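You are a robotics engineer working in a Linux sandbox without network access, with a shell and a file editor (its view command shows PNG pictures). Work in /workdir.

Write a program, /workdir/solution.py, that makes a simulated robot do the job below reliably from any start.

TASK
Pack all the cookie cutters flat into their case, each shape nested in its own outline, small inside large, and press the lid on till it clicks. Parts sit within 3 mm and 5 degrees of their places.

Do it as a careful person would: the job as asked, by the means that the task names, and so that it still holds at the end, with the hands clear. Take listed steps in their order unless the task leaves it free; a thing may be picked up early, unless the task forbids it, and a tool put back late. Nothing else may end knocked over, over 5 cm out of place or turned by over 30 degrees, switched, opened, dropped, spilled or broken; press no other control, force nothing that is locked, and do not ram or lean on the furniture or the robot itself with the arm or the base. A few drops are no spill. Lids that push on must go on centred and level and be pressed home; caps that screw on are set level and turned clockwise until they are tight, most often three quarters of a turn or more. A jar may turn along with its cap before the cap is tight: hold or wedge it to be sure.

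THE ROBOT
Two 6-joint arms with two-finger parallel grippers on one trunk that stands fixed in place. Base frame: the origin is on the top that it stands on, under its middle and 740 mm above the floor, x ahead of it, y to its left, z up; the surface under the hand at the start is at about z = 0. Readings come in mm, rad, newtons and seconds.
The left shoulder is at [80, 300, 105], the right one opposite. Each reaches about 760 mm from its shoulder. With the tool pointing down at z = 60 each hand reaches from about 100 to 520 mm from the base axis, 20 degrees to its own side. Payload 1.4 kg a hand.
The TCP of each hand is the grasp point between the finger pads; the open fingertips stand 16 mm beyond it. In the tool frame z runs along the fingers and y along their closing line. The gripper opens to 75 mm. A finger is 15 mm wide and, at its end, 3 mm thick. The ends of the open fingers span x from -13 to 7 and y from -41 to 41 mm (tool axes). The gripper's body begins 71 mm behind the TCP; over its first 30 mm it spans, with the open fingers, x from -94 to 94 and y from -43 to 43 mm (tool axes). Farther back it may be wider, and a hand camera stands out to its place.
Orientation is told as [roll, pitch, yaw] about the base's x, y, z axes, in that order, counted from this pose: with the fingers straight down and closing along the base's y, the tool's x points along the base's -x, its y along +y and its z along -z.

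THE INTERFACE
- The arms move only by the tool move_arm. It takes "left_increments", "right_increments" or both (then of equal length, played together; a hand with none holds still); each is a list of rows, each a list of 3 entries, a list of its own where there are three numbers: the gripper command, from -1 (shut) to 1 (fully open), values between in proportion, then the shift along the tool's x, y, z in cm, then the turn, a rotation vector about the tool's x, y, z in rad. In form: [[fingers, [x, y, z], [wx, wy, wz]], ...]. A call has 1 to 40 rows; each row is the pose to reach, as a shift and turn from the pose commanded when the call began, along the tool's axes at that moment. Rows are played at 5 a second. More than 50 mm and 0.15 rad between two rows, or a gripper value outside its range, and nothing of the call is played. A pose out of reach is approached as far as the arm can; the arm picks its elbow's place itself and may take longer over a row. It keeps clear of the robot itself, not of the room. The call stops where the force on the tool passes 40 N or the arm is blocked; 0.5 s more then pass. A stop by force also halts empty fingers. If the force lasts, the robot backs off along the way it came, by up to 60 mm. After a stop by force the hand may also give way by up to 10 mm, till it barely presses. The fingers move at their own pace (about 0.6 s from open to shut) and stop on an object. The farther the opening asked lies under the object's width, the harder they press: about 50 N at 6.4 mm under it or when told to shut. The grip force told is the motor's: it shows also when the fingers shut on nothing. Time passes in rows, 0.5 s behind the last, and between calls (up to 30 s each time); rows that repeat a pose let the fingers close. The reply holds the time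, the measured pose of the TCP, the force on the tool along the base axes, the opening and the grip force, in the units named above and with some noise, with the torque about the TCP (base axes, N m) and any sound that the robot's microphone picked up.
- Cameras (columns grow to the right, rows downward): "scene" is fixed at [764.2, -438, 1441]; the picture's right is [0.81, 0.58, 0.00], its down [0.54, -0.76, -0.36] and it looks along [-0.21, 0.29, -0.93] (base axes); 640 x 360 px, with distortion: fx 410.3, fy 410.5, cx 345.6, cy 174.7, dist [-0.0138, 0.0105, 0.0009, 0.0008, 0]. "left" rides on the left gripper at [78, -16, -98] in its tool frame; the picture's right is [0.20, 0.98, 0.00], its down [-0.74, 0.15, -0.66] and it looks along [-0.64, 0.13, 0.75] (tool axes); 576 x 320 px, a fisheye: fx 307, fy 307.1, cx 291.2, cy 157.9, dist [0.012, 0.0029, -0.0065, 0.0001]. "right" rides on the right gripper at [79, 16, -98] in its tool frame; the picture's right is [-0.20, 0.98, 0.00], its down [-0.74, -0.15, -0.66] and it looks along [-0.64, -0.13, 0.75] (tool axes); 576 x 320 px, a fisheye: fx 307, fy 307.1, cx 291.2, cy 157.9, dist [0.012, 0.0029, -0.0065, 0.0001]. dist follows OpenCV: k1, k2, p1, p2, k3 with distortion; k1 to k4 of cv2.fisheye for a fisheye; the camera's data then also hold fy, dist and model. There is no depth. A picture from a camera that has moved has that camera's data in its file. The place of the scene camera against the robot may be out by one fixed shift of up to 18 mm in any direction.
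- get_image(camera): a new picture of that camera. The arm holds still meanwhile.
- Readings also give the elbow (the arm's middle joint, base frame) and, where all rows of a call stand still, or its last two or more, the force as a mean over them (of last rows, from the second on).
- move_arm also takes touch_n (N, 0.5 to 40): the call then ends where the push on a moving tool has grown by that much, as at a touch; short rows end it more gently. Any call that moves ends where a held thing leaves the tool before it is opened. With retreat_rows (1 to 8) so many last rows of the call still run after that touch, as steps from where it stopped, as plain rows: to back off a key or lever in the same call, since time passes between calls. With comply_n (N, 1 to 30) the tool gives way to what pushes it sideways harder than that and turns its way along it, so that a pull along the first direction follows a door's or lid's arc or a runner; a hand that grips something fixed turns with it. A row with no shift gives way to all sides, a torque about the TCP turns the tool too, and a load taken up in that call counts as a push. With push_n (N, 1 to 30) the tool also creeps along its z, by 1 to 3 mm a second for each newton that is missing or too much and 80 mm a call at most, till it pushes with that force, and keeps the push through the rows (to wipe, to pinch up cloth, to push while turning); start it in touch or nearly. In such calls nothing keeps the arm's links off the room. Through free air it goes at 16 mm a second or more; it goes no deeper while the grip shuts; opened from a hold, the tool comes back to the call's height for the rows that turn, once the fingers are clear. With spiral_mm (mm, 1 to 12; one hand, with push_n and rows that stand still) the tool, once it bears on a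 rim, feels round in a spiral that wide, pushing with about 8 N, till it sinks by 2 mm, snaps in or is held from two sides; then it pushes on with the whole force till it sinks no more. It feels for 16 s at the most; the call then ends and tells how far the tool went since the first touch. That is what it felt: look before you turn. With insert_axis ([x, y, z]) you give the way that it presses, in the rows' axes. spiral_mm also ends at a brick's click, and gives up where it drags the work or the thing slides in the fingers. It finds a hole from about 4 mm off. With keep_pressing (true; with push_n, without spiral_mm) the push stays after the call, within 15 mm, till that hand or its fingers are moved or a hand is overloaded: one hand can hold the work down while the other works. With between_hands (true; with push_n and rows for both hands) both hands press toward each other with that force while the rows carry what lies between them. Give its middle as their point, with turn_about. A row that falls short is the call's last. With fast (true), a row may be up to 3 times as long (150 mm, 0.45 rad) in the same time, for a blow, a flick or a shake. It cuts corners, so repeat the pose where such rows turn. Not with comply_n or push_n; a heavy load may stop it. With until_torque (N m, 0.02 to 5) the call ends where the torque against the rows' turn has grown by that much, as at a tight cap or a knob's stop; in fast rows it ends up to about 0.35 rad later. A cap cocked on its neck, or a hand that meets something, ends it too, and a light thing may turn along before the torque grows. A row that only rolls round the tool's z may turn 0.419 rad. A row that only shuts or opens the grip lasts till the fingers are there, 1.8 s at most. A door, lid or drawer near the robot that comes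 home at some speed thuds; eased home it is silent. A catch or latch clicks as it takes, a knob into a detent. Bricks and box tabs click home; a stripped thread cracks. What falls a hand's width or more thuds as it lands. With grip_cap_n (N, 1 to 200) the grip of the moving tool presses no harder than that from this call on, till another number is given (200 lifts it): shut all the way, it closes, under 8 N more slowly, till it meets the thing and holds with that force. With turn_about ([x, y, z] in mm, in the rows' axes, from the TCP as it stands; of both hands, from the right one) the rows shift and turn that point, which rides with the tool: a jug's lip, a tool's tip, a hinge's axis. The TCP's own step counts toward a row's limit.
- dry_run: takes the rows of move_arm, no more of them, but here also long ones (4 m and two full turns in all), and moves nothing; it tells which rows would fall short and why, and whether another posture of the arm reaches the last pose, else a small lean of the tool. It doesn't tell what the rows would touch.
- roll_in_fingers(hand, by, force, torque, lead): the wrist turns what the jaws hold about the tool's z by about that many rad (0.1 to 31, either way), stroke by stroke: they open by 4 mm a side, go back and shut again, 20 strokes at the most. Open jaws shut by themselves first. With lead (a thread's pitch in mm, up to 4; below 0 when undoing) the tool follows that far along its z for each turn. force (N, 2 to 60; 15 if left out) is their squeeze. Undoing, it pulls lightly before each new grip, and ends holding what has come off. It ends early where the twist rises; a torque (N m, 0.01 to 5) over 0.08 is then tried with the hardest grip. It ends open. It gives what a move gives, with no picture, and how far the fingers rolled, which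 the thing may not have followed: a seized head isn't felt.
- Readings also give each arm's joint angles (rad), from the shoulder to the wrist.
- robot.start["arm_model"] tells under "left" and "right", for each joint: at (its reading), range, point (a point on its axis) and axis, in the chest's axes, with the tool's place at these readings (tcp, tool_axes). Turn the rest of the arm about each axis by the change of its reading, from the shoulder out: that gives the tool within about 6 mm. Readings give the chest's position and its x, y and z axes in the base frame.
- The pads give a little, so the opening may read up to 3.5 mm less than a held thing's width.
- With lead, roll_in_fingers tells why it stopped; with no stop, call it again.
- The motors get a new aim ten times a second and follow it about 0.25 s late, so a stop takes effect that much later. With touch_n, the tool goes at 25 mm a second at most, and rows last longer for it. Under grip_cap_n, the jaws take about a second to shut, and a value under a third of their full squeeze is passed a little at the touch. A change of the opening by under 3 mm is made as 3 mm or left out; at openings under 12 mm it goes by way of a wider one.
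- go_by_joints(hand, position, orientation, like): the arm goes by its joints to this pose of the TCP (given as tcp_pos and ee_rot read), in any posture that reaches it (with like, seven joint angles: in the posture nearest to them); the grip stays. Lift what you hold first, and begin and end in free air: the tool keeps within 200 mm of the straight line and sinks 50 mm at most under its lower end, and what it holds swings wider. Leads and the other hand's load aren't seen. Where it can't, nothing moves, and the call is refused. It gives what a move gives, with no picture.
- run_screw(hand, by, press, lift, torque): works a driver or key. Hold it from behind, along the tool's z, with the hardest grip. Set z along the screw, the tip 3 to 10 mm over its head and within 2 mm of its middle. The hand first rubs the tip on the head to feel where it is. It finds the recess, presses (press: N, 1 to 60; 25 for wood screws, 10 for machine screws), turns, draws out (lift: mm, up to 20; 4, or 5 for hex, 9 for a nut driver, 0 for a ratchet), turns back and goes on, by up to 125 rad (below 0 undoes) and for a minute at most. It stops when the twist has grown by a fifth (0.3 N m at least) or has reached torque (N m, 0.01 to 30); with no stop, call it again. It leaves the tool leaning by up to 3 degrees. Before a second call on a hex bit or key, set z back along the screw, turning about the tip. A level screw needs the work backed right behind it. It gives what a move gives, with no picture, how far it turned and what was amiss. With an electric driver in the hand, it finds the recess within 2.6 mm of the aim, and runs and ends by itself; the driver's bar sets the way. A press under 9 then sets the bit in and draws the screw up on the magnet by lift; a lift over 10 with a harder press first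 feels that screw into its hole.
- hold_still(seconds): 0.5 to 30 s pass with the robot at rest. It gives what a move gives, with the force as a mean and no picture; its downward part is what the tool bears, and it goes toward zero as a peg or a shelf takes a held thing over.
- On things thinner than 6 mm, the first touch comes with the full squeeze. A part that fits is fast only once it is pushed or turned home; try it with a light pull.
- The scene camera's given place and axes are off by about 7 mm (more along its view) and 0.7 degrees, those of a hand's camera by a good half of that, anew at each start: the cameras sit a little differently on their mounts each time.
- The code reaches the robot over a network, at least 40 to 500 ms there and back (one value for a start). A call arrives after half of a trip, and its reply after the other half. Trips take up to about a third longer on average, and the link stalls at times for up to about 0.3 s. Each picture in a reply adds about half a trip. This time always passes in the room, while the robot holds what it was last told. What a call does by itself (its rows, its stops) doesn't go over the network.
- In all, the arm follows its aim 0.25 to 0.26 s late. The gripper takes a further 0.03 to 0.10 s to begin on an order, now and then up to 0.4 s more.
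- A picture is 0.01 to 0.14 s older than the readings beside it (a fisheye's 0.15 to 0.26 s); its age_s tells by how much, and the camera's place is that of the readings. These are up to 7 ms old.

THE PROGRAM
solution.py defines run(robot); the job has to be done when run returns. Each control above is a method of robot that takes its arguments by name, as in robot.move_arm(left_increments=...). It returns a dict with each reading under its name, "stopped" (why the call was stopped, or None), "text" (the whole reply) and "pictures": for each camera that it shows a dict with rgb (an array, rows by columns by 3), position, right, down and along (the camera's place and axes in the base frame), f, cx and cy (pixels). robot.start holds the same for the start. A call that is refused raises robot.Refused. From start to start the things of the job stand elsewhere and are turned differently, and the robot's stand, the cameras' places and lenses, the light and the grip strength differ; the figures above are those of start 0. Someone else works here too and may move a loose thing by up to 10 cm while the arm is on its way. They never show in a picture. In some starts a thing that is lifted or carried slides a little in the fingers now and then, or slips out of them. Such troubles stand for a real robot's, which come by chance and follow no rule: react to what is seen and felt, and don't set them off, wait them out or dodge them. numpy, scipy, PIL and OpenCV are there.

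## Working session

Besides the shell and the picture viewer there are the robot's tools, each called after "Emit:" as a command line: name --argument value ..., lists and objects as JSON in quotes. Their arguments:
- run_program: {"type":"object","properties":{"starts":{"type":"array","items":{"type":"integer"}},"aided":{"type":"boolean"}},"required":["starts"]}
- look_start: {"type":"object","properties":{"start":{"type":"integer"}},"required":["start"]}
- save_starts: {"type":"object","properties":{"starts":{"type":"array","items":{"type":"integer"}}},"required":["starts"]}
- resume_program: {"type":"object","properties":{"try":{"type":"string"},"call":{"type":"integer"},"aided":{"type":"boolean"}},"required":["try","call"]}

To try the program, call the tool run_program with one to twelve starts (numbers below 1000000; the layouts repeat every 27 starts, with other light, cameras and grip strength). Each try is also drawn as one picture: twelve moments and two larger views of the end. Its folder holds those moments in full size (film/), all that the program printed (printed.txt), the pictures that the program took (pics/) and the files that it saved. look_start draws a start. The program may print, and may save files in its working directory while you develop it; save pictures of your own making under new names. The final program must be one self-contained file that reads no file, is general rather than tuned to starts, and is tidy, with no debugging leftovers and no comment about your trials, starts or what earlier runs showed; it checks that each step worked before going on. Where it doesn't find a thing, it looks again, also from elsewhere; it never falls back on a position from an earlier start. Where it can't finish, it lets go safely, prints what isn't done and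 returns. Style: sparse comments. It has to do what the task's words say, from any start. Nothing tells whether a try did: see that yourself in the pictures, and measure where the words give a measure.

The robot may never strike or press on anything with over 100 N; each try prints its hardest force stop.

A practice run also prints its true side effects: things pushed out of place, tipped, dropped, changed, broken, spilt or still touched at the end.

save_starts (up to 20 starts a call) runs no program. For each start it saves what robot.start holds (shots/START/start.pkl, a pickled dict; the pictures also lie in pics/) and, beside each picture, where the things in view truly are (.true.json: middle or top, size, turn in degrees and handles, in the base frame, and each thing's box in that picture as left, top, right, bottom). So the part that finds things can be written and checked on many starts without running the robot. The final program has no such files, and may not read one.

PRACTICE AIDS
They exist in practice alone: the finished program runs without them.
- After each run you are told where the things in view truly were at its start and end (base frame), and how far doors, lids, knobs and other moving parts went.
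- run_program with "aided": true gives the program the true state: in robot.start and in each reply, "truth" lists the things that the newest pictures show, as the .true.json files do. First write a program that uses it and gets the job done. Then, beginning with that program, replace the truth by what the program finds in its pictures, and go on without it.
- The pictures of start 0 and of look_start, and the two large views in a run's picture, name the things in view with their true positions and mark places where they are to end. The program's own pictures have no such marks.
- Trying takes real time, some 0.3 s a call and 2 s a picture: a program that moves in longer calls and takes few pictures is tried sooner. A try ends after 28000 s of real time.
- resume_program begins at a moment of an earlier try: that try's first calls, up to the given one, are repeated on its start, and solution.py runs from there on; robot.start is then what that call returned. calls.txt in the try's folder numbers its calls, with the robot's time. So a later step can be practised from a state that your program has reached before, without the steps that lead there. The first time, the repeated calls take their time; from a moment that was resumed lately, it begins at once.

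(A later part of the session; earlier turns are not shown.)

```bash
cd /workdir; cat src/62_plan.py; cat dev/m11.py; cat dev/m10.py; cat dev/m2.py; cat dev/m1.py
```

```text
# ---------------------------------------------------------------- what stands where

POLE = np.array([[15 - .28 * z, 0, z, 42 if z < 50 else 31] for z in range(0, 900, 20)])
PAD = pose((-2, 0, 12))
GRIP_HEIGHT = 14.


def hand_pose(x, y, z, yaw, tilt, roll=0.):
    """The tool with the middle of its pads at x, y, z, its fingers leaning toward the yaw."""
    return flat(x, y, yaw, z) @ pose(turn=(0, -tilt, 0)) @ flat(0, 0, roll) @ DOWN @ inv(PAD)


@functools.lru_cache(None)
def spans(shape, level):
    """Where the pads can go on a cutter's outside, closing along y, and the width there."""
    P = dense(outline_of(shape, level), 40)
    middle, first, count = {'star': (0, 0, 10), 'heart': (-2.64, PI / 4, 4),
                            'round': (0, 0, 24), 'square': (0, 0, 4)}[shape]
    found = []
    for yaw in first + np.arange(count) * 2 * PI / count:
        T = flat(0, middle, yaw)
        x, y = ((P - T[:2, 3]) @ T[:2, :2]).T
        y = y[np.abs(x) < 7.5]
        found.append((T @ flat(0, (y.max() + y.min()) / 2), y.max() - y.min()))
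    return found


@functools.lru_cache(None)
def bites(shape, level):
    """Where the pads can go on one wall, closing along x from its outside in, and its thickness under them."""
    P, found = outline_of(shape, level), []
    edges, inward = np.roll(P, -1, 0) - P, grown(P, -1) - P
    long = norm(edges) > 22
    for at, way in zip(np.r_[P, (P + edges / 2)[long]], np.r_[inward, edges[long, ::-1] * [-1, 1]]):
        T = flat(*at, np.arctan2(way[1], way[0]))
        x, y = ((np.r_[dense(P, 40), dense(grown(P, -WALL), 40)] - at) @ T[:2, :2]).T
        x = x[(np.abs(y) < 6.6) & (x < 15)]
        if np.ptp(x) < 6.5:
            found.append((T @ flat(x.min(), 0), np.ptp(x)))
    return found


@functools.lru_cache(None)
def hand_points(side, width):
    """Points on the hand in the tool's frame, each with the room that it wants."""
    rows = []
    for z in (16, 11, 6, 0, -7, -15, -26, -38, -50, -64):
        back, front, thick = (np.interp(-z, -FINGER[:, 0], FINGER[:, k]) for k in (1, 2, 3))
        rows += [(x, way * (width / 2 + y), z, 2.5 + max(-z, 0) / 16)
                 for x in np.linspace(back, front, 3 + (z < -20) * 2) for y in (0, thick + .8) for way in (-1, 1)]
    rows += [(x, y, z, 6) for x in np.linspace(-94, 15, 7) for y in np.linspace(-43, 43, 5) for z in (-71, -101)
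             if abs(y) > 40 or x in (-94, 15)]
    aside = 17.5 if side == 'right' else -17.5
    return np.array(rows + [(86, aside, -107, 23), (55, aside / 2, -115, 18), (-44, 0, -130, 45), (-44, 0, -166, 45)])


class Grip:
    """A way to take a thing: its pose in the tool's frame before and after the fingers shut.

    The tool comes down at an offset, back, from the first of these. For a far cutter,
    foot is the place on its wall that the lower fingertip then creeps up to.
    """

    def __init__(self, cost, before, width, opening, after=None, back=np.eye(4), foot=None):
        self.cost, self.width, self.opening, self.back, self.foot = cost, width, min(opening, 75.), back, foot
        self.open, self.shut = before, before if after is None else after


def best_first(grips):
    return sorted((grip for grip in grips if grip.cost < np.inf), key=lambda grip: grip.cost)[:30]


class Cutter:
    """A cutter; its shape is known once a hand's camera has seen it."""

    def __init__(self, level, place, shape=None):
        self.level, self.place, self.shape, self.faulty = level, place, shape, False

    @property
    def body(self):
        return cutter_body(self.shape, self.level)

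    @property
    def outline(self):
        return outline_of(self.shape, self.level)

    @property
    def radius(self):
        return norm(self.outline).max() if self.shape else 39 - 4.5 * self.level

    @property
    def on_side(self):
        return tilt_of(self.place) > 1

    def swap_ends(self):
        self.place = self.place @ pose(HEIGHT * UP, (0, PI, 0))

    def __str__(self):
        return f'{SIZES[self.level]} {self.shape or COLOURS[self.level]} cutter'


class Lid:
    shape, radius = 'lid', LID_HALF * 2 ** .5
    outline = dense(square(LID_HALF), 8)

    def __init__(self, place):
        self.place, self.body = place, lid_body()

    def __str__(self):
        return 'lid'


class Table:
    """The things on the table. Packed cutters are told in the case's frame, from the innermost on."""

    def __init__(self, arms):
        self.case = self.lid = self.top = self.overhang = None
        self.loose, self.nests = [], {shape: [] for shape in POCKETS}
        self.shifts, self.trust, self.empty_spots = [], {'case': .35, 'lid': .35}, []
        self.in_reach = np.min([norm(GRID - arm.chain.base[:2]) for arm in arms], 0) < np.where(GRID[..., 0] > -90, 850, 0)
        self.bare, self.open_air = np.zeros((2, *GRID.shape[:2]), bool)
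        for arm in arms:
            self.open_air[cell(apply(arm.tool(), hand_points(arm.side, 75)[:, :3])[:, :2])] = True
            self.open_air[cell(arm.chain.base[:2] + square(45))] = True

    def shift(self):
        """How far the scene camera stands off its told place, as the working arm sees it."""
        return np.median(self.shifts, axis=0) if self.shifts else np.zeros(2)

    def shift_by(self, step):
        self.shifts = [self.shift() + step]
        self.lid = None if self.lid is None else flat(*step) @ self.lid
        for cutter in self.loose + self.empty_spots:
            cutter.place, cutter.shape = flat(*step) @ cutter.place, None

    def refine_shift(self, miss):
        before = self.shift()
        self.shifts.append(before + miss)
        self.lid = None if self.lid is None else flat(*self.shift() - before) @ self.lid

    def covers(self, xy, margin=0.):
        covered = np.zeros(xy.shape[:-1], bool)
        for place, half in ((self.lid, LID_HALF), (self.case, CASE_HALF)):
            if place is not None:
                covered |= in_square(xy, place, half + margin)
        return covered

    def update(self, view, balls):
        """Takes in a scene picture; what the robot's balls hide in it stays as it was."""
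        top = self.top = TopView(view, flat(*self.shift()) @ view.told, balls)
        outside = cv2.distanceTransform(np.uint8(~convex(top.top | self.open_air)), cv2.DIST_L2, 3) * CELL
        self.overhang = outside * np.where(top.shown, 1, .6)
        for name, (place, share) in (('lid', top.lid), ('case', top.case)):
            known = getattr(self, name)
            if share > self.trust[name]:
                self.trust[name] = min(share, .68)
                if known is None:
                    setattr(self, name, place)
                elif norm((place - known)[:2, 3]) > 35:
                    log('scene moves', name, share, place[:2, 3], known[:2, 3])  #D
                    setattr(self, name, flat(*place[:2, 3], yaw_of(known) + wrap(yaw_of(place) - yaw_of(known), PI / 2)))
        if self.shifts:
            self.bare = np.where(top.hidden, self.bare, top.bare)
            self.list_cutters(top.cutters(self.covers(GRID, 12) | ~self.in_reach))

    def list_cutters(self, spots):
        empty, kept = morph(self.top.bare, cv2.MORPH_ERODE, 30) & ~self.top.hidden, []
        for cutter in self.loose:
            at = cutter.place[:2, 3]
            same = [spot for spot in spots if spot[0] == cutter.level and norm(spot[1] - at) < 36]
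            if same and not cutter.shape:
                cutter.place = flat(*same[0][1])
            spots = [spot for spot in spots if all(spot is not other for other in same)]
            if same or not empty[cell(at)]:
                kept.append(cutter)
        kept += [Cutter(level, flat(*xy)) for level, xy in spots
                 if not any(c.level == level and norm(c.place[:2, 3] - xy) < 25 for c in self.empty_spots)]
        self.loose = [cutter for cutter in kept if self.missing(cutter.level)]

    def add(self, thing, place):
        thing.place = place
        if thing.shape == 'lid':
            self.lid = place
        else:
            self.loose.append(thing)

    def remove(self, thing):
        if thing.shape == 'lid':
            self.lid = None
        else:
            self.loose = [cutter for cutter in self.loose if cutter is not thing]

    def missing(self, level):
        """The shapes of that size that are still to be packed."""
        return [shape for shape, nest in self.nests.items()
                if (level < 3 or shape == 'round') and all(cutter.level != level for cutter in nest)]

    def due(self, cutter):
        """Whether all the smaller ones of its shape are well packed."""
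        return not (any(cutter.shape in self.missing(level) for level in range(cutter.level + 1, 4))
                    or any(inner.faulty for inner in self.nests[cutter.shape]))

    def unpack(self, shape):
        """Counts the outermost cutter of a nest as loose again."""
        cutter = self.nests[shape].pop()
        cutter.faulty = False
        self.add(cutter, self.case @ cutter.place)
        return cutter

    def seat(self, shape, turns=0):
        return flat(*POCKETS[shape], turns * 2 * PI / SYMMETRY[shape], CASE_FLOOR)

    def under(self, cutter, place):
        """The cutter and what it surrounds at that place."""
        inside = [c for c in self.loose if c.level > cutter.level and norm((c.place - place)[:2, 3]) < 8]
        in_pocket = norm((place - self.case @ self.seat(cutter.shape))[:2, 3]) < 8
        return [cutter] + inside + [cutter.shape] * int(in_pocket)

    def room(self, X, skip=()):
        """How far points stay from the table and from the things on it."""
        z = X[:, 2]
        discs = [(*c.place[:2, 3], c.radius, c.place[2, 3] + HEIGHT) for c in self.loose if c not in skip]
        discs += [(*(self.case @ nest[-1].place)[:2, 3], nest[-1].radius, CASE_FLOOR + HEIGHT)
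                  for shape, nest in self.nests.items() if nest and shape not in skip]
        room = z + 1000 * ('table' in skip)
        if 'case' not in skip:
            out = np.abs(apply(inv(self.case), X)[:, :2]).max(1) - CASE_HALF
            room = np.min([room, np.maximum(np.abs(out + 1.5) - 1.5, z - CASE_RIM), np.maximum(out, z - CASE_RIDGE + 2)], 0)
        if self.lid is not None and 'lid' not in skip:
            out = np.abs(apply(inv(self.lid), X)[:, :2]).max(1) - LID_HALF
            room = np.minimum(room, np.maximum(out, z - self.lid[2, 3] - LID_TOP))
            if 'knob' not in skip:
                discs.append((*self.lid[:2, 3], KNOB_RADIUS, self.lid[2, 3] + KNOB_TOP))
        if discs:
            x, y, radius, top = np.array(discs).T
            room = np.minimum(room, np.maximum(np.hypot(X[:, :1] - x, X[:, 1:2] - y) - radius, X[:, 2:] - top).min(1))
        return room


class Planner:
    """Rates poses of the working arm and finds ways between them."""

    TRAVEL_HEIGHT = 52.

    def __init__(self, arm, idle, table):
        self.arm, self.idle, self.table = arm, idle, table
        self.shunned = []
        self.carry()

    def carry(self, grasp=np.eye(4), outline=np.zeros((0, 2))):
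        self.load = np.c_[apply(grasp, np.c_[outline, outline[:, 0] * 0]), outline[:, 0] * 0 + 5]

    def polar(self, xy):
        d = xy - self.arm.chain.base[:2]
        return np.arctan2(d[1], d[0]), norm(d)

    def points(self, T, width):
        P = np.vstack([hand_points(self.arm.side, round(width)), self.load])
        return apply(T, P[:, :3]), P[:, 3]

    def foot_room(self, X):
        """How far points stay from the working arm's foot."""
        off = X - self.arm.chain.base * [1, 1, 0]
        column = np.maximum(norm(off[:, :2]) - 45, X[:, 2] - 150)
        return np.minimum(column, np.maximum((np.abs(off[:, :2]) - [36, 100]).max(1), X[:, 2] - 20))

    def tall_room(self, X):
        """How far points stay from the pole and the other arm."""
        tall = np.vstack([POLE, self.idle.balls(self.idle.q)])
        tall = tall[norm(tall[:, :3] - X[0]) < 480]
        return (norm(X[:, None] - tall[:, :3]) - tall[:, 3]).min(1, initial=200)

    def clear_of_robot(self, q, X, want):
        """How far the arm, with these points of its hand, stays from the rest of the robot."""
        P = np.vstack([np.c_[X, want][want > 4], self.arm.balls(q).reshape(7, 7, 4)[:, 2:4].reshape(-1, 4)])
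        return min((self.tall_room(P[:, :3]) - P[:, 3]).min(), (self.foot_room(X) - want).min())

    def clearance(self, q):
        return self.clear_of_robot(q, *self.points(self.arm.tool(q), 75))

    def rate(self, T, width, skip=(), least=.04):
        """The cost of a pose of the tool: infinite where it is out of reach or the hand would touch something."""
        margin = self.arm.margin(T)
        if margin < least:
            return np.inf
        q, (X, want) = self.arm.angles(T), self.points(T, width)
        hand = slice(len(X) - len(self.load))
        room, clear = (self.table.room(X[hand], skip) - want[hand]).min(), self.clear_of_robot(q, X, want)
        if min(room, clear) < 0:
            return np.inf
        stretch = ramp(FOREARM_BEND - q[2], -.7, -.2)
        failures = sum(norm(T[:3, 3] - S[:3, 3]) < 25 and gap(T, S)[1] < .35 for S in self.shunned)
        return (2 * ramp(-margin, -.25, 0) ** 2 + 3 * stretch ** 2 + 2 / (1 + room) + 4 * ramp(-clear, -32, 0) ** 2
                + self.overhang(X) / 20 + 2 * failures)

    def rate_fine(self, T, width, skip):
        """The cost of a pose for fine work, which a stretched elbow spoils."""
        return self.rate(T, width, skip) + np.interp(self.arm.angles(T)[2], (.6, .9, 1.4), (9, 3, 0))

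    def rate_in_view(self, T, width, skip):
        """The cost of a pose at which the camera has to see what stands between the fingers."""
        cost, sight_line = self.rate(T, width, skip), apply(T, np.linspace(self.arm.seat[:3, 3], PAD[:3, 3], 24)[:17])
        return cost + 6 * (cost < np.inf and self.table.room(sight_line, skip).min() < 2)

    def overhang(self, X):
        """How far points stand out beyond the table's edge, where there may be a wall."""
        return self.table.overhang[cell(X[:, :2])].max()

    def lifted(self, q, rise):
        """Straight up. A stretched elbow stays as it is, and the hand leans a little instead."""
        chain, goal = self.arm.chain, raised(self.arm.tool(q), rise)
        if q[2] > FOREARM_BEND + .9:
            up = self.arm.angles(goal)
            if chain.margin(up) > .03:
                return up
        up = q.copy()
        for _ in range(2):
            miss = (inv(self.arm.tool(up)) @ goal)[:3, 3]
            up[[1, 3]] += np.linalg.lstsq(chain.jacobian(up)[:3, [1, 3]], miss, rcond=None)[0]
            up[3] = min(up[3], chain.high[3] - .02)
        return up

    def lowest(self, q):
        X, want = self.points(self.arm.tool(q), self.arm.width)
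        return (X[:, 2] - np.maximum(want - 6, 0)).min()

    def climb(self, q):
        rise = self.TRAVEL_HEIGHT - self.lowest(q)
        return [q] + [self.lifted(q, h) for h in np.linspace(0, rise, int(rise / 12) + 2)[1:]] if rise > 2 else [q]
< truncated lines 330-372 >
...lts = wrap(np.arctan2(y, x), PI / 2) + np.array([0, 1, -1]) * PI / 2, (0, .3, .55)
        for tilt, z, radius, roll in itertools.product(tilts, (85, 130, 180, 250), (240, 160, 145, 130, 330), rolls):
            stops = [self.arm.angles(hand_pose(*base + radius * unit_at(q[0]), z, q[0], tilt, roll)) for q in (a, b)]
            if self.arm.chain.margin(stops[0]) > 0 and self.lowest(stops[0]) > self.TRAVEL_HEIGHT - 8:
                yield stops

    def viewpoints(self, target, rolls=(0, .8, -.8, 1.6, -1.6), heights=(70, 105, 150, 200)):
        """Poses from which the camera has a point in open view, the better ones first."""
        swing, found = self.polar(target[:2])[0], []
        for roll, tilt, z, gaze in itertools.product(rolls, (0, .25, .5, .75, .95, -.3), heights, (.47, .62)):
            T = hand_pose(0, 0, z, swing, tilt, roll)
            eye, ray = apply(T, self.arm.seat[:3, 3]), T[:3, :3] @ [-np.sin(gaze), 0, np.cos(gaze)]
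            distance = (target[2] - eye[2]) / ray[2]
            T[:2, 3] += (target - eye - distance * ray)[:2]
            if 0 < distance < 350:
                found.append(((distance / 150) ** 2 + 2 * max(np.arccos(-ray[2]) - .5, 0) + .4 * abs(roll) + .7 * abs(tilt), T))
        found = [(cost + self.rate(T, 75), T) for cost, T in found]
        return [T for cost, T in sorted(found, key=lambda f: f[0]) if cost < np.inf]

    def picks(self, cutter, place):
        """Grips across a cutter, the best first. Those that do not suit its pocket cost over 50."""
        tilts = np.array([-.6, -.45, -.3, -.15, 0, .15, .3, .42, .54, .64, .72, .79])
        if tilt_of(place) > 1:
            tilts = -np.array([.8, 1, 1.2, 1.4, 1.6])

        def costs(rate, at):
            skip = self.table.under(cutter, at)
            return np.array([[rate(at @ T @ hand_pose(0, 0, GRIP_HEIGHT, 0, tilt), min(width + 14, 75), skip)
                              for tilt in tilts] for T, width in spans(cutter.shape, cutter.level)])

        pick = costs(self.rate_in_view, place) + 2 * np.abs(tilts)
        put = costs(self.rate_fine, self.table.case @ self.table.seat(cutter.shape))
        put += np.where(np.abs(tilts - .04) < .52, 3 * np.abs(tilts + .1) + (tilts > .5), np.inf)
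        kinds = len(put) // SYMMETRY[cutter.shape]
        cost = pick + np.minimum([put[k % kinds::kinds].min(0) for k in range(len(put))], 50)
        found = []
        for k, j in np.argwhere(np.isfinite(cost)):
            T, width = spans(cutter.shape, cutter.level)[k]
            found.append(Grip(cost[k, j], inv(T @ hand_pose(0, 0, GRIP_HEIGHT, 0, tilts[j])), width, width + 16))
        return best_first(found)

    def pinches(self, cutter):
        """Grips on one wall: from above, or for a far cutter with one finger over the other, which tips it up."""
        place, found = raised(cutter.place, max(-cutter.place[2, 3], 0)), []
        swing, lean, skip = self.polar(place[:2, 3])[0], tilt_of(place), self.table.under(cutter, place)
        for (wall, thick), side in itertools.product(bites(cutter.shape, cutter.level), (-1, 1)):
            for more_upright, tilt in itertools.product(np.arange(0, min(lean, .9) + .15, .3), (0, .3, .5, .7, -.3)):
                turn, opening = more_upright * unit(np.cross(UP, (place @ wall)[2, :3])), 14 + 14 * more_upright
                T, shut = (wall @ pose((thick / 2, 0, GRIP_HEIGHT + 2), w) @ hand_pose(0, 0, 0, side * PI / 2, tilt)
                           for w in (turn, turn * [1, 0, 0]))
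                cost = self.rate(place @ T, opening, skip) + thick / 2 - (place @ T)[2, 3] / 10 + 2 * (more_upright + abs(tilt))
                found.append(Grip(cost, inv(T), thick, opening, inv(shut)))
            if abs(wrap(yaw_of(place @ wall) - swing)) > .9 or lean > .3:
                continue
            for tilt, roll in itertools.product(np.arange(.78, 1.26, .04), (0, .25)):
                sin, cos, height = np.sin(tilt), np.cos(tilt), 2.5 + 6 * roll
                depth = (HEIGHT - height) * cos - thick * sin
                opening = (HEIGHT - height) * sin + (thick + 8) * cos + 2.5
                T = pose(turn=(0, -tilt, 0)) @ DOWN @ flat(0, 0, side * (PI / 2 - roll))
                tips = apply(T, [(-1, way * opening / 2, 16) for way in (-1, 1)])
                foot, T = wall @ pose(height * UP), pose(-tips[tips[:, 2].argmin()]) @ T
                q = self.arm.angles(place @ foot @ T)
                cost = self.rate(raised(place @ foot @ T, 5), opening, skip) + 80 / np.clip(depth, 1, 10)
                cost += 2 * tilt + 6 * roll + abs(q[5] - self.arm.q[5]) / 2 + 200 * max(.62 - q[2], 0)
                shut = wall @ pose((thick / 2, 0, HEIGHT + 16 - depth)) @ DOWN @ flat(0, 0, side * PI / 2)
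                back = inv(T) @ pose((-8, 0, 6), (0, .04, 0)) @ T
                found.append(Grip(cost, inv(foot @ T), thick, opening, inv(shut), back, foot))
        return best_first(found)

    def straddles(self, cutter):
        """Grips on both rims of a cutter that lies on its side."""
        top, found = np.arctan2(cutter.place[2, 1], cutter.place[2, 0]), []
        radius = norm(dense(cutter.outline, 8)).min() - 7
        for turn, side, lean, room in itertools.product(np.arange(-4, 5) * .25, (-1, 1), (0, .3, -.3), (30, 18)):
            T, shut = (flat(0, 0, top + turn, HEIGHT / 2) @ pose((radius, 0, 0), (0, angle - PI / 2, 0))
                       @ flat(0, 0, side * PI / 2) @ inv(PAD) for angle in (lean, 0))
            cost = self.rate(cutter.place @ T, HEIGHT + room, [cutter]) + 2 * abs(turn) + 8 * abs(lean) + 40 / room
            found.append(Grip(cost, inv(T), HEIGHT, HEIGHT + room, inv(shut)))
        return best_first(found)

    def shoves(self, cutter):
        """Pushes toward a freer spot, told like grips: the cutter's old place as the tool has it before and after."""
        at, found = apply(cutter.place, HEIGHT / 2 * UP)[:2], []
        for heading in np.arange(16) * PI / 8:
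            way = unit_at(heading)
            lane = np.c_[at + np.outer(np.linspace(0, 60, 5), way), np.zeros(5)]
            room = np.min([self.table.room(lane, [cutter, 'table']), self.foot_room(lane), self.tall_room(lane)], 0) - cutter.radius
            if room[1:].min() < min(room[0], 5) or room[-1] < 15 or self.overhang(lane + 60 * np.r_[way, 0]) > 0:
                continue
            for yaw, tilt, flip in itertools.product(np.arange(8) * PI / 4, (.1, .4, .7), (0, PI)):
                T = hand_pose(*at - (cutter.radius + 12) * way, 12, yaw, tilt, heading - yaw + flip)
                end = flat(*72 * way) @ T
                cost = self.rate(T, 20) + 2 * tilt + 200 / room[-1] + self.polar(lane[-1, :2])[1] / 200
                if cost < np.inf:
                    cost += self.rate(end, 20, [cutter])
                    found.append(Grip(cost, inv(T) @ cutter.place, 0, 20, inv(end) @ cutter.place))
        return best_first(found)

    def lid_seats(self, tool):
        """The costs of putting the lid on in each of its four turns, with the tool at that pose on the lid."""
        seats = [self.table.case @ flat(0, 0, k * PI / 2, CASE_RIM) @ tool for k in range(4)]
        return np.array([max(self.rate(raised(T, rise), 32) for rise in (-10, 22)) for T in seats])

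    def knob_grips(self, place):
        """Grips across the knob, the best first. Those that do not suit the case cost over 50."""
        swing, found = self.polar(place[:2, 3])[0] - yaw_of(place), []
        for roll, tilt in itertools.product(np.arange(-5, 6) * .3, (0, .15, .3, .42, .52, .62, .72, .8)):
            T = hand_pose(0, 0, KNOB_FOOT + 3, swing + roll, tilt) @ pose((0, 0, 8 - 4 * tilt))
            cost = self.rate(place @ T, 60, ['knob'], .07) + 4 * tilt + .3 * abs(roll)
            if cost < np.inf:
                cost += min(self.lid_seats(T).min() / 2, 50) if tilt < .36 else 50
            found.append(Grip(cost, inv(T), 2 * KNOB_RADIUS, 60))
        return best_first(found)

    def knob_pinches(self, place, steep):
        """Grips on the rim of a far knob, with one finger over it and the other under it. Steep ones hold better."""
        swing, found = self.polar(place[:2, 3])[0] - yaw_of(place), []
        ways = [(1.06, 3), (1.11, 3), (1.16, 3)] if steep else [(1.22, 3), (1.28, 3), (1.32, 3), (1.32, 7), (1.32, 11)]
        for (tilt, short), side, turn in itertools.product(ways, (-1, 1), (0, .12, .24)):
            T = (flat(0, 0, swing - side * turn) @ pose((-short, 0, KNOB_FOOT + 4), (0, -tilt, 0))
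                 @ DOWN @ flat(0, 0, side * PI / 2, -16))
            doubt = pose(np.r_[-5 * (tilt > 1.3) * unit_at(swing), max(-place[2, 3], 0) + 2])
            cost = self.rate(place @ doubt @ T, 26, ['lid'], .025 + .04 * steep) + 20 * tilt + turn + short
            found.append(Grip(cost, inv(T), 15, 26, back=pose(-32 * UP)))
        return best_first(found)

    def slide_room(self, places):
        """The room that the lid keeps as it slides through these places; 0 if it nears a thing or the table's edge."""
        swept = [apply(T, np.c_[Lid.outline, np.zeros(len(Lid.outline))]) for T in places]
        first, room = (self.table.room(X, ['lid', 'table']).min() for X in (swept[0], np.vstack(swept)))
        clear = room > min(first - 2, 14) and self.overhang(np.vstack(swept)) < self.overhang(swept[0]) + 5
        return max(room, 5) * clear

    def lane(self, place, grip):
        """Poses of the tool that slide the pinched lid nearer, if possible straight in at first; or None."""
        base, (swing, reach), found = self.arm.chain.base[:2], self.polar(place[:2, 3]), []
        for turn, radius, (a, b) in itertools.product(np.arange(-15, 16) * .06, np.arange(reach - 30, 450, -25), ((1, 2), (2, 1))):
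            places = [flat(*base + (reach + s ** a * (radius - reach)) * unit_at(swing + s ** b * turn), yaw_of(place) + s ** b * turn)
                      for s in np.linspace(0, 1, 15)]
            room = self.slide_room(places)
            if room:
                found.append((60 / room + abs(turn) + 2 * a + max(radius, 490) / 25 + 3 * (radius > 630), places[1:]))
        for _, places in sorted(found, key=lambda f: f[0]):
            poses = [raised(T, 3) @ inv(grip.shut) for T in places]
            if all(self.rate(T, grip.width, ['lid'], 0) < np.inf for T in poses):
                return poses
        return None

    def lid_pushes(self, place):
        """Poses of the tool that push a far lid by a side, toward this arm or into the other's reach; the best first."""
        def distance(place):
            return min(self.polar(place[:2, 3])[1], max(norm(place[:2, 3] - self.idle.chain.base[:2]), 735) + 10)

        def tool(spot, clear):
            swing, reach = self.polar(spot[:2, 3])
            side, tilt = np.sign(np.sin(yaw_of(spot) - swing)), np.interp(reach, (500, 700, 758), (.05, .8, 1.12))
            return (flat(*spot[:2, 3], swing, 5) @ pose((0, -side * (6 + clear), 0), (0, -tilt, 0))
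                    @ DOWN @ flat(0, 0, side * PI / 2, -16))

        strokes = []
        for face, lever in itertools.product(np.arange(4) * PI / 2, (-86, -65, -40, 0, 40, 65, 86)):
            spot, places = flat(0, 0, face) @ flat(-LID_HALF, lever), [place]
            for _ in range(9):
                places = places + [places[-1] @ flat(*10 * unit_at(face), -10 * lever / 125 ** 2)]
                strokes.append((distance(places[-1]) + len(places) / 2, places, spot))
        for left, places, spot in sorted(strokes, key=lambda stroke: stroke[0]):
            if left < distance(place) - 7 and self.slide_room(places):
                poses = [tool(place @ spot, 16)] + [tool(T @ spot, -6) for T in places]
                if all(self.rate(raised(T, 3), 0, ['lid'] * (k > 0), .025) < np.inf for k, T in enumerate(poses)):
                    yield poses, places[-1]


LIMIT=420
def lid_truth(job):
    r=job.robot.get_image(camera='scene')
    return next(((np.array(t['centre']),t['tilt']) for t in r['truth'] if 'lid' in t['name']),(np.zeros(3),-1))
def dev_main(robot):
    global print
    import builtins; say=builtins.print; print=lambda *a:None
    job=Closer(robot); job.persist(job.prepare,3); table=job.table; res=[]
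    table.loose=[]; table.list_cutters=lambda spots:None
    lid=job.find_lid()
    arm,plan=job.arm,job.plan
    V=[(t,l) for t in (1.32,1.14) for l in (3,13,26)]
    rng=np.random.default_rng(int(abs(robot.start['left_tcp_pos'][2])*10))
    try:
      for k in list(rng.permutation(6))+list(rng.permutation(6))+list(rng.permutation(6)):
        tilt,lift=V[k]; force=20 if tilt<1.2 else 10
        def pinches():
            place=lid.place; swing=plan.polar(place[:2,3])[0]; found=[]
            for side in (-1,1):
                T=(flat(0,0,swing-yaw_of(place)-side*.24)@pose((-3,0,KNOB_FOOT+4),(0,-tilt,0))@DOWN@flat(0,0,side*PI/2,-16))
                found.append(Grip(plan.rate(raised(place@T,6),26,['lid'],.025),inv(T),15,26,back=pose(-32*UP)))
            return best_first(found)
        try:
            lid=job.find_lid()
            grip=job.reach(lid,pinches,job.see_lid)
            if grip is None: res.append('none'); continue
            arm.grip(0,grip_cap_n=force); w0=arm.width; T0=arm.tool(); w1=w2=0; T1=T2=T0; t1=t2=(np.zeros(3),0)
            swing,reach=plan.polar(lid.place[:2,3]); way=np.r_[unit_at(swing),0]
            if w0>8:
                arm.follow([plan.lifted(arm.q,lift)],step=8,free=False); w1=arm.width; T1=arm.tool(); t1=lid_truth(job)
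            if w1>8:
                arm.follow([arm.angles(pose(-way*45*s+UP*lift)@T0) for s in np.linspace(0,1,7)[1:]],step=16,free=False)
                w2=arm.width; T2=arm.tool(); t2=lid_truth(job)
            log('TRIAL',tilt,lift,'reach',reach,'gap',w0,w1,w2,'dz',(T1-T0)[2,3],(T2-T0)[2,3],'lid',t1[0][2],t1[1],t2[0][2],t2[1])
            res.append(f'{tilt}/{lift}:{w2:.0f}')
            if w2>8:
                back=flat(*way[:2]*(752-reach))@T0
                arm.follow([arm.angles(blend(T2,back,s)) for s in (.25,.5,.75,1)],step=16,free=False); table.lid=levelled(arm.tool()@grip.shut)
            job.back_off(grip); job.climb()
        except Trouble as e:
            log('TROUBLE',e); res.append('T'); job.recover(1)
    finally:
      print=say; print(' '.join(res))
LIMIT=330
def dev_main(robot):
    P=Closer(robot)
    P.prepare(); P.table.loose=[]; P.table.list_cutters=lambda spots:None
    fl=P.find_lid
    def find():
        lid=fl(); t=[t for t in P.arm.reply.get('truth',[]) if 'lid' in t['name']]
        log('LIDAT',P.arm.side,lid.place[:2,3],P.plan.polar(lid.place[:2,3])[1],np.degrees(wrap(yaw_of(lid.place)-P.plan.polar(lid.place[:2,3])[0],PI/2)),[(x['centre'],x['yaw']) for x in t]); return lid
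    P.find_lid=find
    P.persist(P.fetch_lid,5); print('HELD')
LIMIT=260
def dev_main(robot):
    P=Closer(robot)
    P.prepare(); P.table.loose=[c for c in P.table.loose]; P.persist(P.close,5)
LIMIT=1600
def dev_main(robot): real_run(robot)
```

```bash
cd /workdir; cat src/70_hand.py
```

```text
# ---------------------------------------------------------------- seeing and handling

ROUGH = (8, 8, 6, 4, 3, 2, 2)


class Worker:
    """One arm at work, with what it knows of the table. The other arm stays folded."""

    def __init__(self, robot):
        self.robot, self.arm, self.idle = robot, Arm(robot, 'left'), Arm(robot, 'right')
        self.table = Table((self.arm, self.idle))
        self.main = self.plan = self.goal = self.held = self.sight = None
        self.held_width = self.attempts = self.setbacks = 0
        self.dropped_at = np.zeros(3)

    @property
    def grasp(self):
        """The held thing in the tool's frame; sight has it in the camera's."""
        return self.arm.mount() @ self.sight

    def survey(self, picture=None):
        picture = picture or self.robot.get_image(camera='scene')['pictures']['scene']
        self.table.update(View(picture), np.vstack([POLE] + [arm.balls(arm.q) for arm in (self.arm, self.idle)]))
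        if isinstance(self.held, Lid):
            self.table.lid = None
        log('survey', ' '.join(f'{c.level}{(c.shape or "")[:2]}' for c in self.table.loose), self.table.shift())  #D

    def fold(self, arm, radius):
        arm.anchor()
        goal = hand_pose(*arm.chain.base[:2] + (radius, 0), 100, 0, 0)
        if not arm.follow([arm.angles(blend(arm.tool(), goal, s)) for s in np.linspace(0, 1, 6)[1:]]):
            print(f'The {arm.side} arm did not fold all the way.')

    def prepare(self):
        """Folds both arms out of the view, chooses the one nearer to the case and calibrates it there."""
        table = self.table
        if self.main is None:
            self.survey(self.robot.start['pictures']['scene'])
            for radius in (210, 170):
                for arm in (self.arm, self.idle):
                    self.fold(arm, radius)
                self.survey()
                if table.case is not None:
                    break
            else:
                raise Trouble('the case was not found')
            self.arm, self.idle = sorted((self.arm, self.idle), key=lambda arm: norm(arm.chain.base - table.case[:3, 3]))
            self.main = self.arm
            self.fold(self.idle, 175)
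        self.calibrate()

    def calibrate(self):
        """Looks at the case from three sides, which tells how the arm's readings and the scene camera are off."""
        table, told = self.table, self.table.case
        self.plan = Planner(self.arm, self.idle, table)
        self.find_case(fresh=True)
        for roll in (1.3, -1.3):
            if self.go_to_first(self.plan.viewpoints(apply(table.case, (0, 0, CASE_FLOOR)), [roll], [85, 110])):
                self.see_case(self.look(), wide=True)
        table.trust['case'] = 1
        self.stand_back(0)
        place, share = table.top.case
        if share > .5 and norm((place - told)[:2, 3]) > 35:
            told = place
        log('SHIFT', (table.case - told)[:2, 3], share, (table.case - place)[:2, 3])  #D
        table.shift_by((table.case - told)[:2, 3])
        table.trust['case'] = .68
        self.survey()
        self.stand_back(1)

    def change_arms(self):
        if not self.go_to_first([hand_pose(*self.arm.chain.base[:2] + (radius, 0), 100, 0, 0) for radius in (175, 210)]):
            raise Trouble('the arm could not be folded')
        self.arm, self.idle = self.idle, self.arm
        self.calibrate()

    def nearer_to_idle(self, thing):
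        at = thing.place[:2, 3]
        return self.arm is self.main and norm(at - self.idle.chain.base[:2]) < norm(at - self.arm.chain.base[:2])

    def move(self, path, **options):
        if not self.arm.follow(path, **options):
            raise Trouble('the arm was stopped')

    def travel(self, path):
        self.move(path)
        self.arm.anchor()

    def climb(self):
        """Goes up to the travel height; after a stop, by a way that the robot agrees to."""
        arm = self.arm
        for path in self.plan.escapes(arm.q):
            if arm.sure or not path or not arm.objection(path):
                break
        else:
            path = self.plan.climb(arm.q)
        if path:
            self.move(path, step=18)
        if not arm.sure:
            arm.anchor()

    def way_to(self, q, onward=()):
        """A clear way to the joint angles that the robot has agreed to, or None."""
        if not self.arm.sure:
            self.climb()
        self.goal = self.arm.tool(([q] + list(onward))[-1])
        for path in itertools.islice(self.plan.routes(self.arm.q, q), 12):
            objection = self.arm.objection(path + list(onward))
            if objection != 'way':
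                return None if objection else path
        return None

    def go_to_first(self, poses):
        for q in map(self.arm.angles, poses[:16]):
            path = self.arm.chain.margin(q) > 0 and self.way_to(q)
            if path:
                self.travel(path)
                return True
        return False

    def go_and_look(self, target, attempt, **options):
        """Takes a picture of a point, from a different side at each attempt."""
        rolls = [(0, .8, -.8, 1.6, -1.6), (.8, 1.6), (-.8, -1.6), (0,)][attempt % 4]
        if self.held is None:
            self.arm.opening = 75.
        if not self.go_to_first(self.plan.viewpoints(target, rolls, **options)):
            self.go_to_first(self.plan.viewpoints(target))
        return self.look()

    def stand_back(self, attempt):
        """Takes a scene picture with the arm out of the way, to one side or the other."""
        swings = np.linspace(-1.2, 1.2, 9)
        poses = [hand_pose(*self.arm.chain.base[:2] + 200 * unit_at(swing), 110, swing, 0) for swing in swings]
        costs = [3 * self.plan.rate(T, 75) for T in poses] + swings * (-1) ** attempt
        poses = [poses[k] for k in np.argsort(costs) if costs[k] < np.inf]
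        if poses and not self.go_to_first(poses) and self.held is None:
            self.arm.jump(self.arm.angles(raised(poses[0], 40)))
        self.survey()

    def look(self):
        return self.arm.look(empty=self.held is None)

    def contents(self, case):
        return [(cutter.body, case @ cutter.place) for nest in self.table.nests.values() for cutter in nest[-1:]]

    def load_in_view(self):
        return [] if self.held is None else [(self.held.body, self.sight)]

    def see_case(self, view, wide=False, fresh=False):
        """The case in the camera's frame, or None."""
        body, start = case_body(), inv(self.arm.camera()) @ self.table.case

        def fit_from(T, slide, reaches=ROUGH):
            T = view.slide(body, T, slide, self.load_in_view() + self.contents(T)) if slide else T
            return view.fit(body, T, (15, 15, 15, .08, .08, .1), reaches, self.load_in_view() + self.contents(T))

        fit = fit_from(start, 0)
        if fresh or not fit.good(.62, 60):
            turns = np.arange(4) * PI / 2 if wide and not any(self.table.nests.values()) else [0]
            starts = [start @ flat(0, 0, turn + more) for turn in turns for more in ((0, .14, -.14) if wide else [0])]
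            fit = best_fit([fit_from(T, 80 if wide else 40) for T in starts] + [fit], 50)
            if wide and not fit.good(.62, 60):
                starts = [pose(unit(start[:3, 3]) * farther) @ T for T in starts for farther in (-34, -17, 0, 17, 34)]
                fit = best_fit([fit_from(T, 80, (14, 11) + ROUGH) for T in starts] + [fit], 50)
        log('case', fit.share, fit.count, twist(inv(start) @ fit.place) * [1, 1, 1, 1e3, 1e3, 1e3], quiet=True)  #D
        if not fit.good(.5, 50):
            return None
        self.table.case, self.table.trust['case'] = self.arm.learn('case', fit, fresh), .68
        return fit.place

    def find_case(self, fresh=False):
        for attempt in range(5):
            view = self.go_and_look(apply(self.table.case, (0, 0, CASE_FLOOR)), attempt, heights=(110, 150))
            if self.see_case(view, True, fresh) is not None:
                return
            self.table.trust['case'] = .35
            self.stand_back(attempt)
        raise Trouble('the case was not found')

    def match_cutter(self, view, level, near, radius, foot):
        """The best fit and the shape of a cutter of that size that lies on the table or, with a foot over 0, on a thing."""
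        table, camera = self.table, self.arm.camera()
        case = inv(camera) @ table.case
        others = self.contents(case) + [(case_body(), case)] if foot else []
        packed = [apply(table.case, c.place[:3, 3])[:2] for nest in table.nests.values() for c in nest if c.level == level]

        def covers(xy):
            if not foot:
                return table.covers(xy, 6)
            return sum((norm(xy - at) < 34 - NEST_STEP * level for at in packed), ~table.covers(xy, 45)) > 0

        def best(starts, spread):
            fits = [(view.fit(cutter_body(shape, level), inv(camera) @ T, spread, others=others), shape) for shape, T in starts]
            return max(fits, key=lambda f: f[0].share * (f[0].count > 30), default=(Fit(None, 0, 0, None), None))

        guesses = view.guess_cutters(camera, level, table.missing(level), near, radius, foot, covers)
        fit, shape = best(guesses[:6], (8, 8, 5, .04, .04, .2))
        if guesses and not fit.good(.72):
            tilts = [pose(HEIGHT * UP + z * UP, np.r_[turn, 0]) @ pose(-HEIGHT * UP)
                     for z in (5, 18) for turn in np.vstack([[0, 0], circle(.33, 6)])]
            fit, shape = best([(shape, T @ tilt) for shape, T in guesses[:3] for tilt in tilts], (10, 10, 10, .2, .2, .2))
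        if not fit.good(.72):
            guesses = view.guess_leaning(camera, level, table.missing(level), near, radius, foot)
            fit, shape = best(guesses[:16], (10, 10, 10, .2, .2, .2))
        log('spot', level, near, foot, shape, fit.share, fit.count)  #D
        return fit, shape

    def spot_cutter(self, view, level, near, radius):
        """The cutter of that size that shows around a point, or None. The table takes note of it."""
        table = self.table
        for foot in (0., CASE_RIDGE)[:1 + table.covers(near, radius)]:
            fit, shape = self.match_cutter(view, level, near, radius, foot)
            if fit.good(.72) and norm(fit.place[:3, 3]) < 400:
                break
        else:
            return None
        cutter = Cutter(level, None, shape)
        self.note(cutter, fit, fresh=True)
        if cutter.on_side and apply(inv(cutter.place), self.dropped_at)[2] > HEIGHT / 2:
            cutter.swap_ends()  # both ends look alike; it has most likely toppled away from where it fell
        for old in [c for c in table.loose if c.level == level]:
            if old.shape == shape or norm((old.place - cutter.place)[:2, 3]) < 40:
                table.loose.remove(old)
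                if not old.shape and not foot:
                    table.refine_shift((cutter.place - old.place)[:2, 3])
        table.loose.append(cutter)
        return cutter

    def note(self, cutter, fit, fresh=False):
        place = self.arm.camera() @ fit.place
        if abs(place[2, 3]) < 10 + 5 * fresh and tilt_of(place) < .08 and not self.table.covers(place[:2, 3]):
            self.arm.learn('thing', fit, fresh)
            place = self.arm.camera() @ fit.place
        cutter.place = levelled(place, place[2, 3]) if tilt_of(place) < .06 else place

    def see_again(self, cutter):
        view, back = self.look(), inv(self.arm.camera())
        others = self.contents(back @ self.table.case) + [(case_body(), back @ self.table.case)]
        for slide in (False, True):
            start = view.slide(cutter.body, back @ cutter.place, 30) if slide else back @ cutter.place
            fit = view.fit(cutter.body, start, (8, 8, 6, .04, .04, .1), ROUGH, others)
            log('again', fit.share, fit.count, twist(inv(back @ cutter.place) @ fit.place) * [1, 1, 1, 1e3, 1e3, 1e3], quiet=True)  #D
            if fit.good(.62 if slide else .7):
                return self.note(cutter, fit)
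        trouble, cutter.shape = Trouble(f'the {cutter} is not where it was'), None
        raise trouble

    def see_held(self, view, case=None, known=True):
        """Measures how the thing sits in the fingers. A faint picture does not overrule a known pose."""
        body, start = self.held.body, self.sight
        others = [] if case is None else self.contents(case) + [(case_body(), case)]
        fit = view.fit(body, start, (4, 4, 4, .08, .08, .1), ROUGH, others)
        if not fit.good(.78):
            pad = inv(self.arm.mount()) @ PAD
            starts = [view.slide(body, pad @ pose(turn=(0, turn, 0)) @ inv(pad) @ start, 30)
                      for turn in (0, .2, -.2, .4, -.4)]
            starts += [pad @ flat(0, 0, turn, 6) @ inv(pad) @ start for turn in (0, .08, -.08)]
            for _ in range(2):
                fit = best_fit([view.fit(body, T, (8, 8, 8, .2, .2, .2), ROUGH, others) for T in starts] + [fit])
                starts = [fit.place]
            steady = view.fit(body, start, (.1, .1, .1, .002, .002, .002), (2, 2), others)
            log('steady', steady.share, fit.share, quiet=True)  #D
            if known and steady.share > max(fit.share - .17, .3):
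                return
        log('held', fit.share, fit.count, twist(inv(start) @ fit.place) * [1, 1, 1, 1e3, 1e3, 1e3], quiet=True)  #D
        if not fit.good(.55):
            raise Trouble(f'the {self.held} does not show in the fingers')
        self.sight = fit.place

    def holds(self):
        """Whether the thing is still in the fingers."""
        if self.held_width > 20 and self.arm.width < 8:
            return False
        try:
            self.see_held(self.look())
        except Trouble:
            return self.arm.width > 8
        return True

    def hover(self, thing, grips):
        """Goes to just over the first grip that has a clear way, and returns that grip or None."""
        for grip in grips:
            goal = self.arm.angles(thing.place @ inv(grip.open) @ grip.back)
            path = self.way_to(self.plan.lifted(goal, 34), [goal])
            if path:
                log('pick', str(thing), thing.place[:3, 3], 'cost', grip.cost, 'q', goal * 1000, 'tilt', tilt_of(inv(grip.open) @ DOWN), grip.opening)  #D
                self.arm.opening = grip.opening
                self.travel(path)
                return grip
        return None

    def approach(self, thing, grip):
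        """The joint angles at which the hovering tool comes down. For a far cutter the elbow stays as it is."""
        arm, goal = self.arm, thing.place @ inv(grip.open) @ grip.back
        if grip.foot is None:
            return arm.angles(goal)
        tip = grip.open @ grip.foot
        return arm.q + arm.turns_for(tip, goal @ tip, -arm.miss(tip, goal @ tip)[:3])

    def reach(self, thing, grips, see):
        """Sets the open fingers about a thing. grips() plans for its place, and see() measures that anew."""
        arm, plan = self.arm, self.plan
        for attempt in range(2):
            grip = self.hover(thing, grips())
            if grip is None:
                return None
            see(thing)
            goal = self.approach(thing, grip)
            off = norm((arm.tool() - arm.tool(goal))[:2, 3])
            if arm.chain.margin(goal) > .018 and off < (30 if grip.foot is None else 7 + 8 * attempt):
                break
        else:
            raise Trouble(f'the {thing} is not where it was')
        if off > 8:
            self.move([plan.lifted(goal, 34)], step=12)
        self.move([plan.lifted(goal, rise) for rise in (28, 19, 10, 0)], step=12)
        see(thing)
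        tolerance = np.array([2, 2, 1.2, .05, .05, 1 if thing.shape in ('round', 'lid') else .06])
        if grip.foot is not None:
            arrived = self.creep(thing, grip)
        elif grip.back[2, 3]:
            arm.trim(inv(grip.back) @ grip.open, thing.place, tolerance * [3, 1.5, 2, 2, 2, 2], 2)
            arrived = self.glide(thing.place @ inv(grip.open), -grip.back[2, 3])
        else:
            log('at grasp', arm.miss(grip.open, thing.place) * [1, 1, 1, 1e3, 1e3, 1e3])  #D
            arm.trim(grip.open, thing.place, tolerance * np.interp(arm.q[2], (.7, .9), (2.4, 1)))
            log('at grasp', arm.miss(grip.open, thing.place) * [1, 1, 1, 1e3, 1e3, 1e3])  #D
            arrived = norm(arm.miss(grip.open, thing.place) / tolerance) < 2.6
        if not arrived:
            self.back_off(grip)
            raise Trouble(f'the fingers did not get down beside the {thing}')
        return grip

    def creep(self, cutter, grip):
        """Slides the lower fingertip over the table up to the wall: the shoulder bears down while the wrist leans out."""
        arm, tip, order = self.arm, grip.open @ grip.foot, None
        for attempt in range(9):
            foot = cutter.place @ grip.foot
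            miss = arm.miss(tip, foot)[:3]
            log('creep', miss, tilt_of(arm.tool() @ DOWN), cutter.place[:3, 3], tilt_of(cutter.place), arm.motor * 1000, (arm.aim - arm.motor) * 1000)  #D
            if miss[0] > -1.6 - .15 * attempt and (miss[2] < 4 or miss[0] > 1.5):
                return miss[2] < 4 and abs(miss[1]) < 4.5
            step = arm.turns_for(tip, foot, -miss * [1, 1, 0])
            if order is None and abs(step[0]) > .0018 and attempt < 3:
                arm.nudge(step * BY_BASE)
            else:
                if order is None:
                    order = arm.motor + arm.friction(arm.drag, BY_SHOULDER, arm.q) + arm.shoulder_turn(foot, miss[2] + 6)
                else:
                    order = order + arm.shoulder_turn(foot, .7 * max(miss[2] - 1.5, 0))
                    order += step * min(.8, .025 / abs(step[3])) * (miss[2] < 6)
                if not arm.play(arm.spaced([arm.aim, order], 8, False) + [order] * 2):
                    return False
            self.see_again(cutter)
        return False

    def glide(self, goal, length):
        """Goes along the fingers to a little past the goal, in steps that each make up for the miss of the one before."""
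        arm, lead = self.arm, np.zeros(3)
        past = max([0] + [d for d in range(8) if arm.angles(goal @ pose((0, 0, d)))[2] > FOREARM_BEND + .22])
        for ahead in np.linspace(9 - length, past, int((length + past) / 7)):
            stop = goal @ pose((0, 0, ahead))
            self.move([arm.angles(pose(lead) @ stop)], step=6, free=False)
            miss = (stop - arm.tool())[:3, 3]
            log('glide', miss, arm.q[2])  #D
            lead += miss
            lead -= stop[:3, 2] * (lead @ stop[:3, 2]) / 2
        return norm(miss) < 9

    def back_off(self, grip):
        arm = self.arm
        arm.grip(grip.opening)
        if grip.back[2, 3]:
            self.move([arm.angles(arm.tool() @ grip.back)], step=6, free=False)

    def tip_up(self, cutter, grip):
        """Hooks the upper finger over a far cutter's rim and draws back, so that the wall leans into the fingers."""
        arm, tip, foot = self.arm, grip.open @ grip.foot, cutter.place @ grip.foot
        arm.play([arm.aim + BY_WRIST * (arm.motor - arm.aim + .045)])
        arm.grip(grip.opening - 4 - 6 * np.cos(tilt_of(grip.open @ DOWN)))
        order = arm.motor + .045 * BY_WRIST + arm.friction(arm.drag, -BY_SHOULDER, arm.q) / 2
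        arm.play([order])
        for _ in range(3):
            left = 11 + arm.miss(tip, foot)[0]
            if left > 1.5:
                order = order + arm.turns_for(tip, foot, (-min(left, 7), 0, 0)) * (BY_SHOULDER + BY_WRIST)
                arm.play(arm.spaced([arm.aim, order], 5, False) + [order])
        log('tipped', arm.miss(tip, foot)[:3], arm.width)  #D

    def shut(self, thing, grip, force):
        arm = self.arm
        if grip.foot is not None:
            self.tip_up(thing, grip)
        arm.grip(0, grip_cap_n=force)
        log('take', str(thing), grip.width, arm.width, arm.miss(grip.open, thing.place)[:3])  #D
        if not -7 < arm.width - grip.width < 5:
            self.back_off(grip)
            raise Trouble(f'the fingers missed the {thing}')

    def pick(self, thing, grips, see):
        """Takes a thing, lifts it and looks how it sits. False if there is no way to it."""
        arm, grip = self.arm, self.reach(thing, grips, see)
        if grip is None:
            return False
        self.shut(thing, grip, 200. if thing.shape == 'lid' else 18.)
        self.held, self.sight, self.held_width, self.attempts = thing, inv(arm.mount()) @ grip.shut, arm.width, 0
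        self.plan.carry(grip.shut, thing.outline)
        self.table.remove(thing)
        self.climb()
        self.see_held(self.look(), known=False)
        self.plan.carry(self.grasp, thing.outline)
        return True

    def shove(self, cutter):
        """Pushes a cutter that no grip gets at to a freer spot. False if there is no way to."""
        arm, push = self.arm, self.hover(cutter, self.plan.shoves(cutter))
        if push is None:
            return False
        start, end = cutter.place @ inv(push.open), cutter.place @ inv(push.shut)
        self.move([self.plan.lifted(arm.angles(start), rise) for rise in (20, 10, 0)], step=12, free=False)
        cutter.place, cutter.shape = end @ push.open, None
        self.move([arm.angles(blend(start, end, s)) for s in (.25, .5, .75, 1)], step=8, free=False)
        log('shoved', start[:3, 3], arm.tool()[:3, 3])  #D
        self.climb()
        return True

    def let_go(self, rise=34., back=0.):
        """Opens the fingers and lifts them, after drawing them back by that much from under a leaning thing."""
        arm, self.held = self.arm, None
        self.plan.carry()
        arm.grip(arm.width + 14)
        if back:
            self.move([arm.angles(flat(*-back * unit(arm.tool()[:2, 2])) @ arm.tool())], step=6, free=False)
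        self.move([self.plan.lifted(arm.q, rise * s) for s in (.3, .6, 1)], step=12)

    def free_places(self, radius):
        """Spots of bare table in easy reach with room for a thing of that radius, and their costs."""
        table, base = self.table, self.main.chain.base[:2]
        xy = base + np.vstack([circle(r, int(r / 6)) for r in range(240, 580, 35)])
        inner = morph(table.top.top, cv2.MORPH_ERODE, 2 * radius + 40)
        xy = xy[inner[cell(xy)] & (norm(xy) > radius + 110) & (xy[:, 0] > base[0])
                & (norm(xy - self.arm.chain.base[:2]) < 580) & (norm(xy - self.idle.tool()[:2, 3]) > radius + 130)]
        room = table.room(np.c_[xy, np.zeros(len(xy))], ['table']) - radius
        xy, room = xy[room > 18], room[room > 18]
        return xy, 40 / room + 8 * ring_mean(~table.bare, 0, radius + 12)[cell(xy)] + np.abs(norm(xy - base) - 380) / 100

    def lowest_rest(self):
        """The held thing just over the table: level, or else leaning on its edge so that the hand stays clear."""
        tool, P = inv(self.grasp), self.held.outline
        corners = np.vstack([np.c_[P, np.full(len(P), z)] for z in (0, HEIGHT)])
        for lean in np.arange(0, tilt_of(tool @ DOWN) + .01, .1):
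            T = pose(turn=lean * unit(np.cross(UP, tool[:3, 2])))
            T = raised(T, -apply(T, corners)[:, 2].min())
            X, want = self.plan.points(T @ tool, self.arm.width + 14)
            height = (want - X[:, 2])[:-len(P)].max() + .5
            if height < 7:
                break
        return raised(T, max(height, 0))

    def set_aside(self, handy):
        """Stands the held thing on a free spot, if possible in a pose that is handy for the next grip."""
        arm, plan, table, thing = self.arm, self.plan, self.table, self.held
        (xy, costs), rest, options = self.free_places(thing.radius), self.lowest_rest(), []
        costs += norm(xy - arm.tool()[:2, 3]) / 200
        for k in np.argsort(costs)[:40]:
            places = [flat(*xy[k], yaw) @ rest for yaw in np.arange(12) * PI / 6]
            rates = [plan.rate(place @ inv(self.grasp), arm.width + 14) for place in places]
            options += [(costs[k] + rates[j], places[j]) for j in np.argsort(rates)[:3]]
        places = [place for cost, place in sorted(options, key=lambda o: o[0]) if cost < np.inf]
        plan.carry()
        best = list(itertools.islice((place for place in places[:80] if handy(levelled(place))), 1))
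        plan.carry(self.grasp, thing.outline)
        for place in best + places[:12]:
            goal = arm.angles(place @ inv(self.grasp))
            path = self.way_to(plan.lifted(goal, 36), [goal])
            if path:
                break
        else:
            raise Trouble(f'there is no free spot for the {thing}')
        log('aside', place[:2, 3], len(best), tilt_of(place), place[2, 3])  #D
        self.travel(path)
        if not self.holds():
            raise Trouble(f'the {thing} has slipped out')
        place = flat(*place[:2, 3], yaw_of(place @ inv(rest))) @ self.lowest_rest()
        goal = arm.angles(place @ inv(self.grasp))
        self.move([plan.lifted(goal, rise) for rise in (20, 10, 0)], step=10, free=False)
        log('put down', arm.miss(self.grasp, place) * [1, 1, 1, 1e3, 1e3, 1e3])  #D
        if (arm.tool() @ self.grasp - place)[2, 3] > 9:
            table.bare &= norm(GRID - place[:2, 3]) > 60
            raise Trouble(f'the {thing} does not come down on the table')
        table.add(thing, levelled(arm.tool() @ self.grasp))
        self.let_go(back=34 * (abs(self.grasp[1, 2]) > .8))

    def recover(self, attempt):
        """Gets back to a known state after a trouble."""
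        arm, table, thing = self.arm, self.table, self.held
        if self.plan is None:
            return
        self.plan.shunned += [] if self.goal is None else [self.goal]
        for cutter in table.loose:
            if cutter.on_side:
                cutter.shape = None
        if thing is not None:
            arm.opening = 0
            arm.play([arm.aim] * 10)
            if not self.holds():
                print(f'The {thing} has slipped out of the fingers.')
                place = levelled(arm.tool() @ self.grasp)
                table.add(thing if thing.shape == 'lid' else Cutter(thing.level, None), place)
                self.held, self.dropped_at = None, place[:3, 3]
                self.plan.carry()
        self.climb()
        if attempt > 2:
            self.stand_back(attempt)
        else:
            self.survey()

    def persist(self, step, tries):
        """Repeats a step that went wrong."""
        for attempt in range(tries):
            try:
                self.setbacks = attempt
                if attempt:
                    self.recover(attempt)
                return step()
            except (Trouble, self.robot.Refused, ValueError, cv2.error) as trouble:
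                log('TROUBLE', trouble, '' if isinstance(trouble, Trouble) else __import__('traceback').format_exc())  #D
                if attempt == tries - 1:
                    raise Trouble(trouble)
                print(f'Trying again: {trouble}.')

    def let_go_safely(self):
        try:
            self.persist(lambda: self.held is None or self.set_aside(lambda place: True), 3)
        except Trouble:
            height = self.table.room(self.plan.points(self.arm.tool(), self.arm.width)[0]).min()
            self.arm.follow([self.plan.lifted(self.arm.q, -height * s) for s in (.3, .6, 1)], step=8, free=False)
            self.arm.grip(75)
            self.held = None
        if self.plan is not None:
            self.arm.follow(self.plan.climb(self.arm.q), step=18)
```

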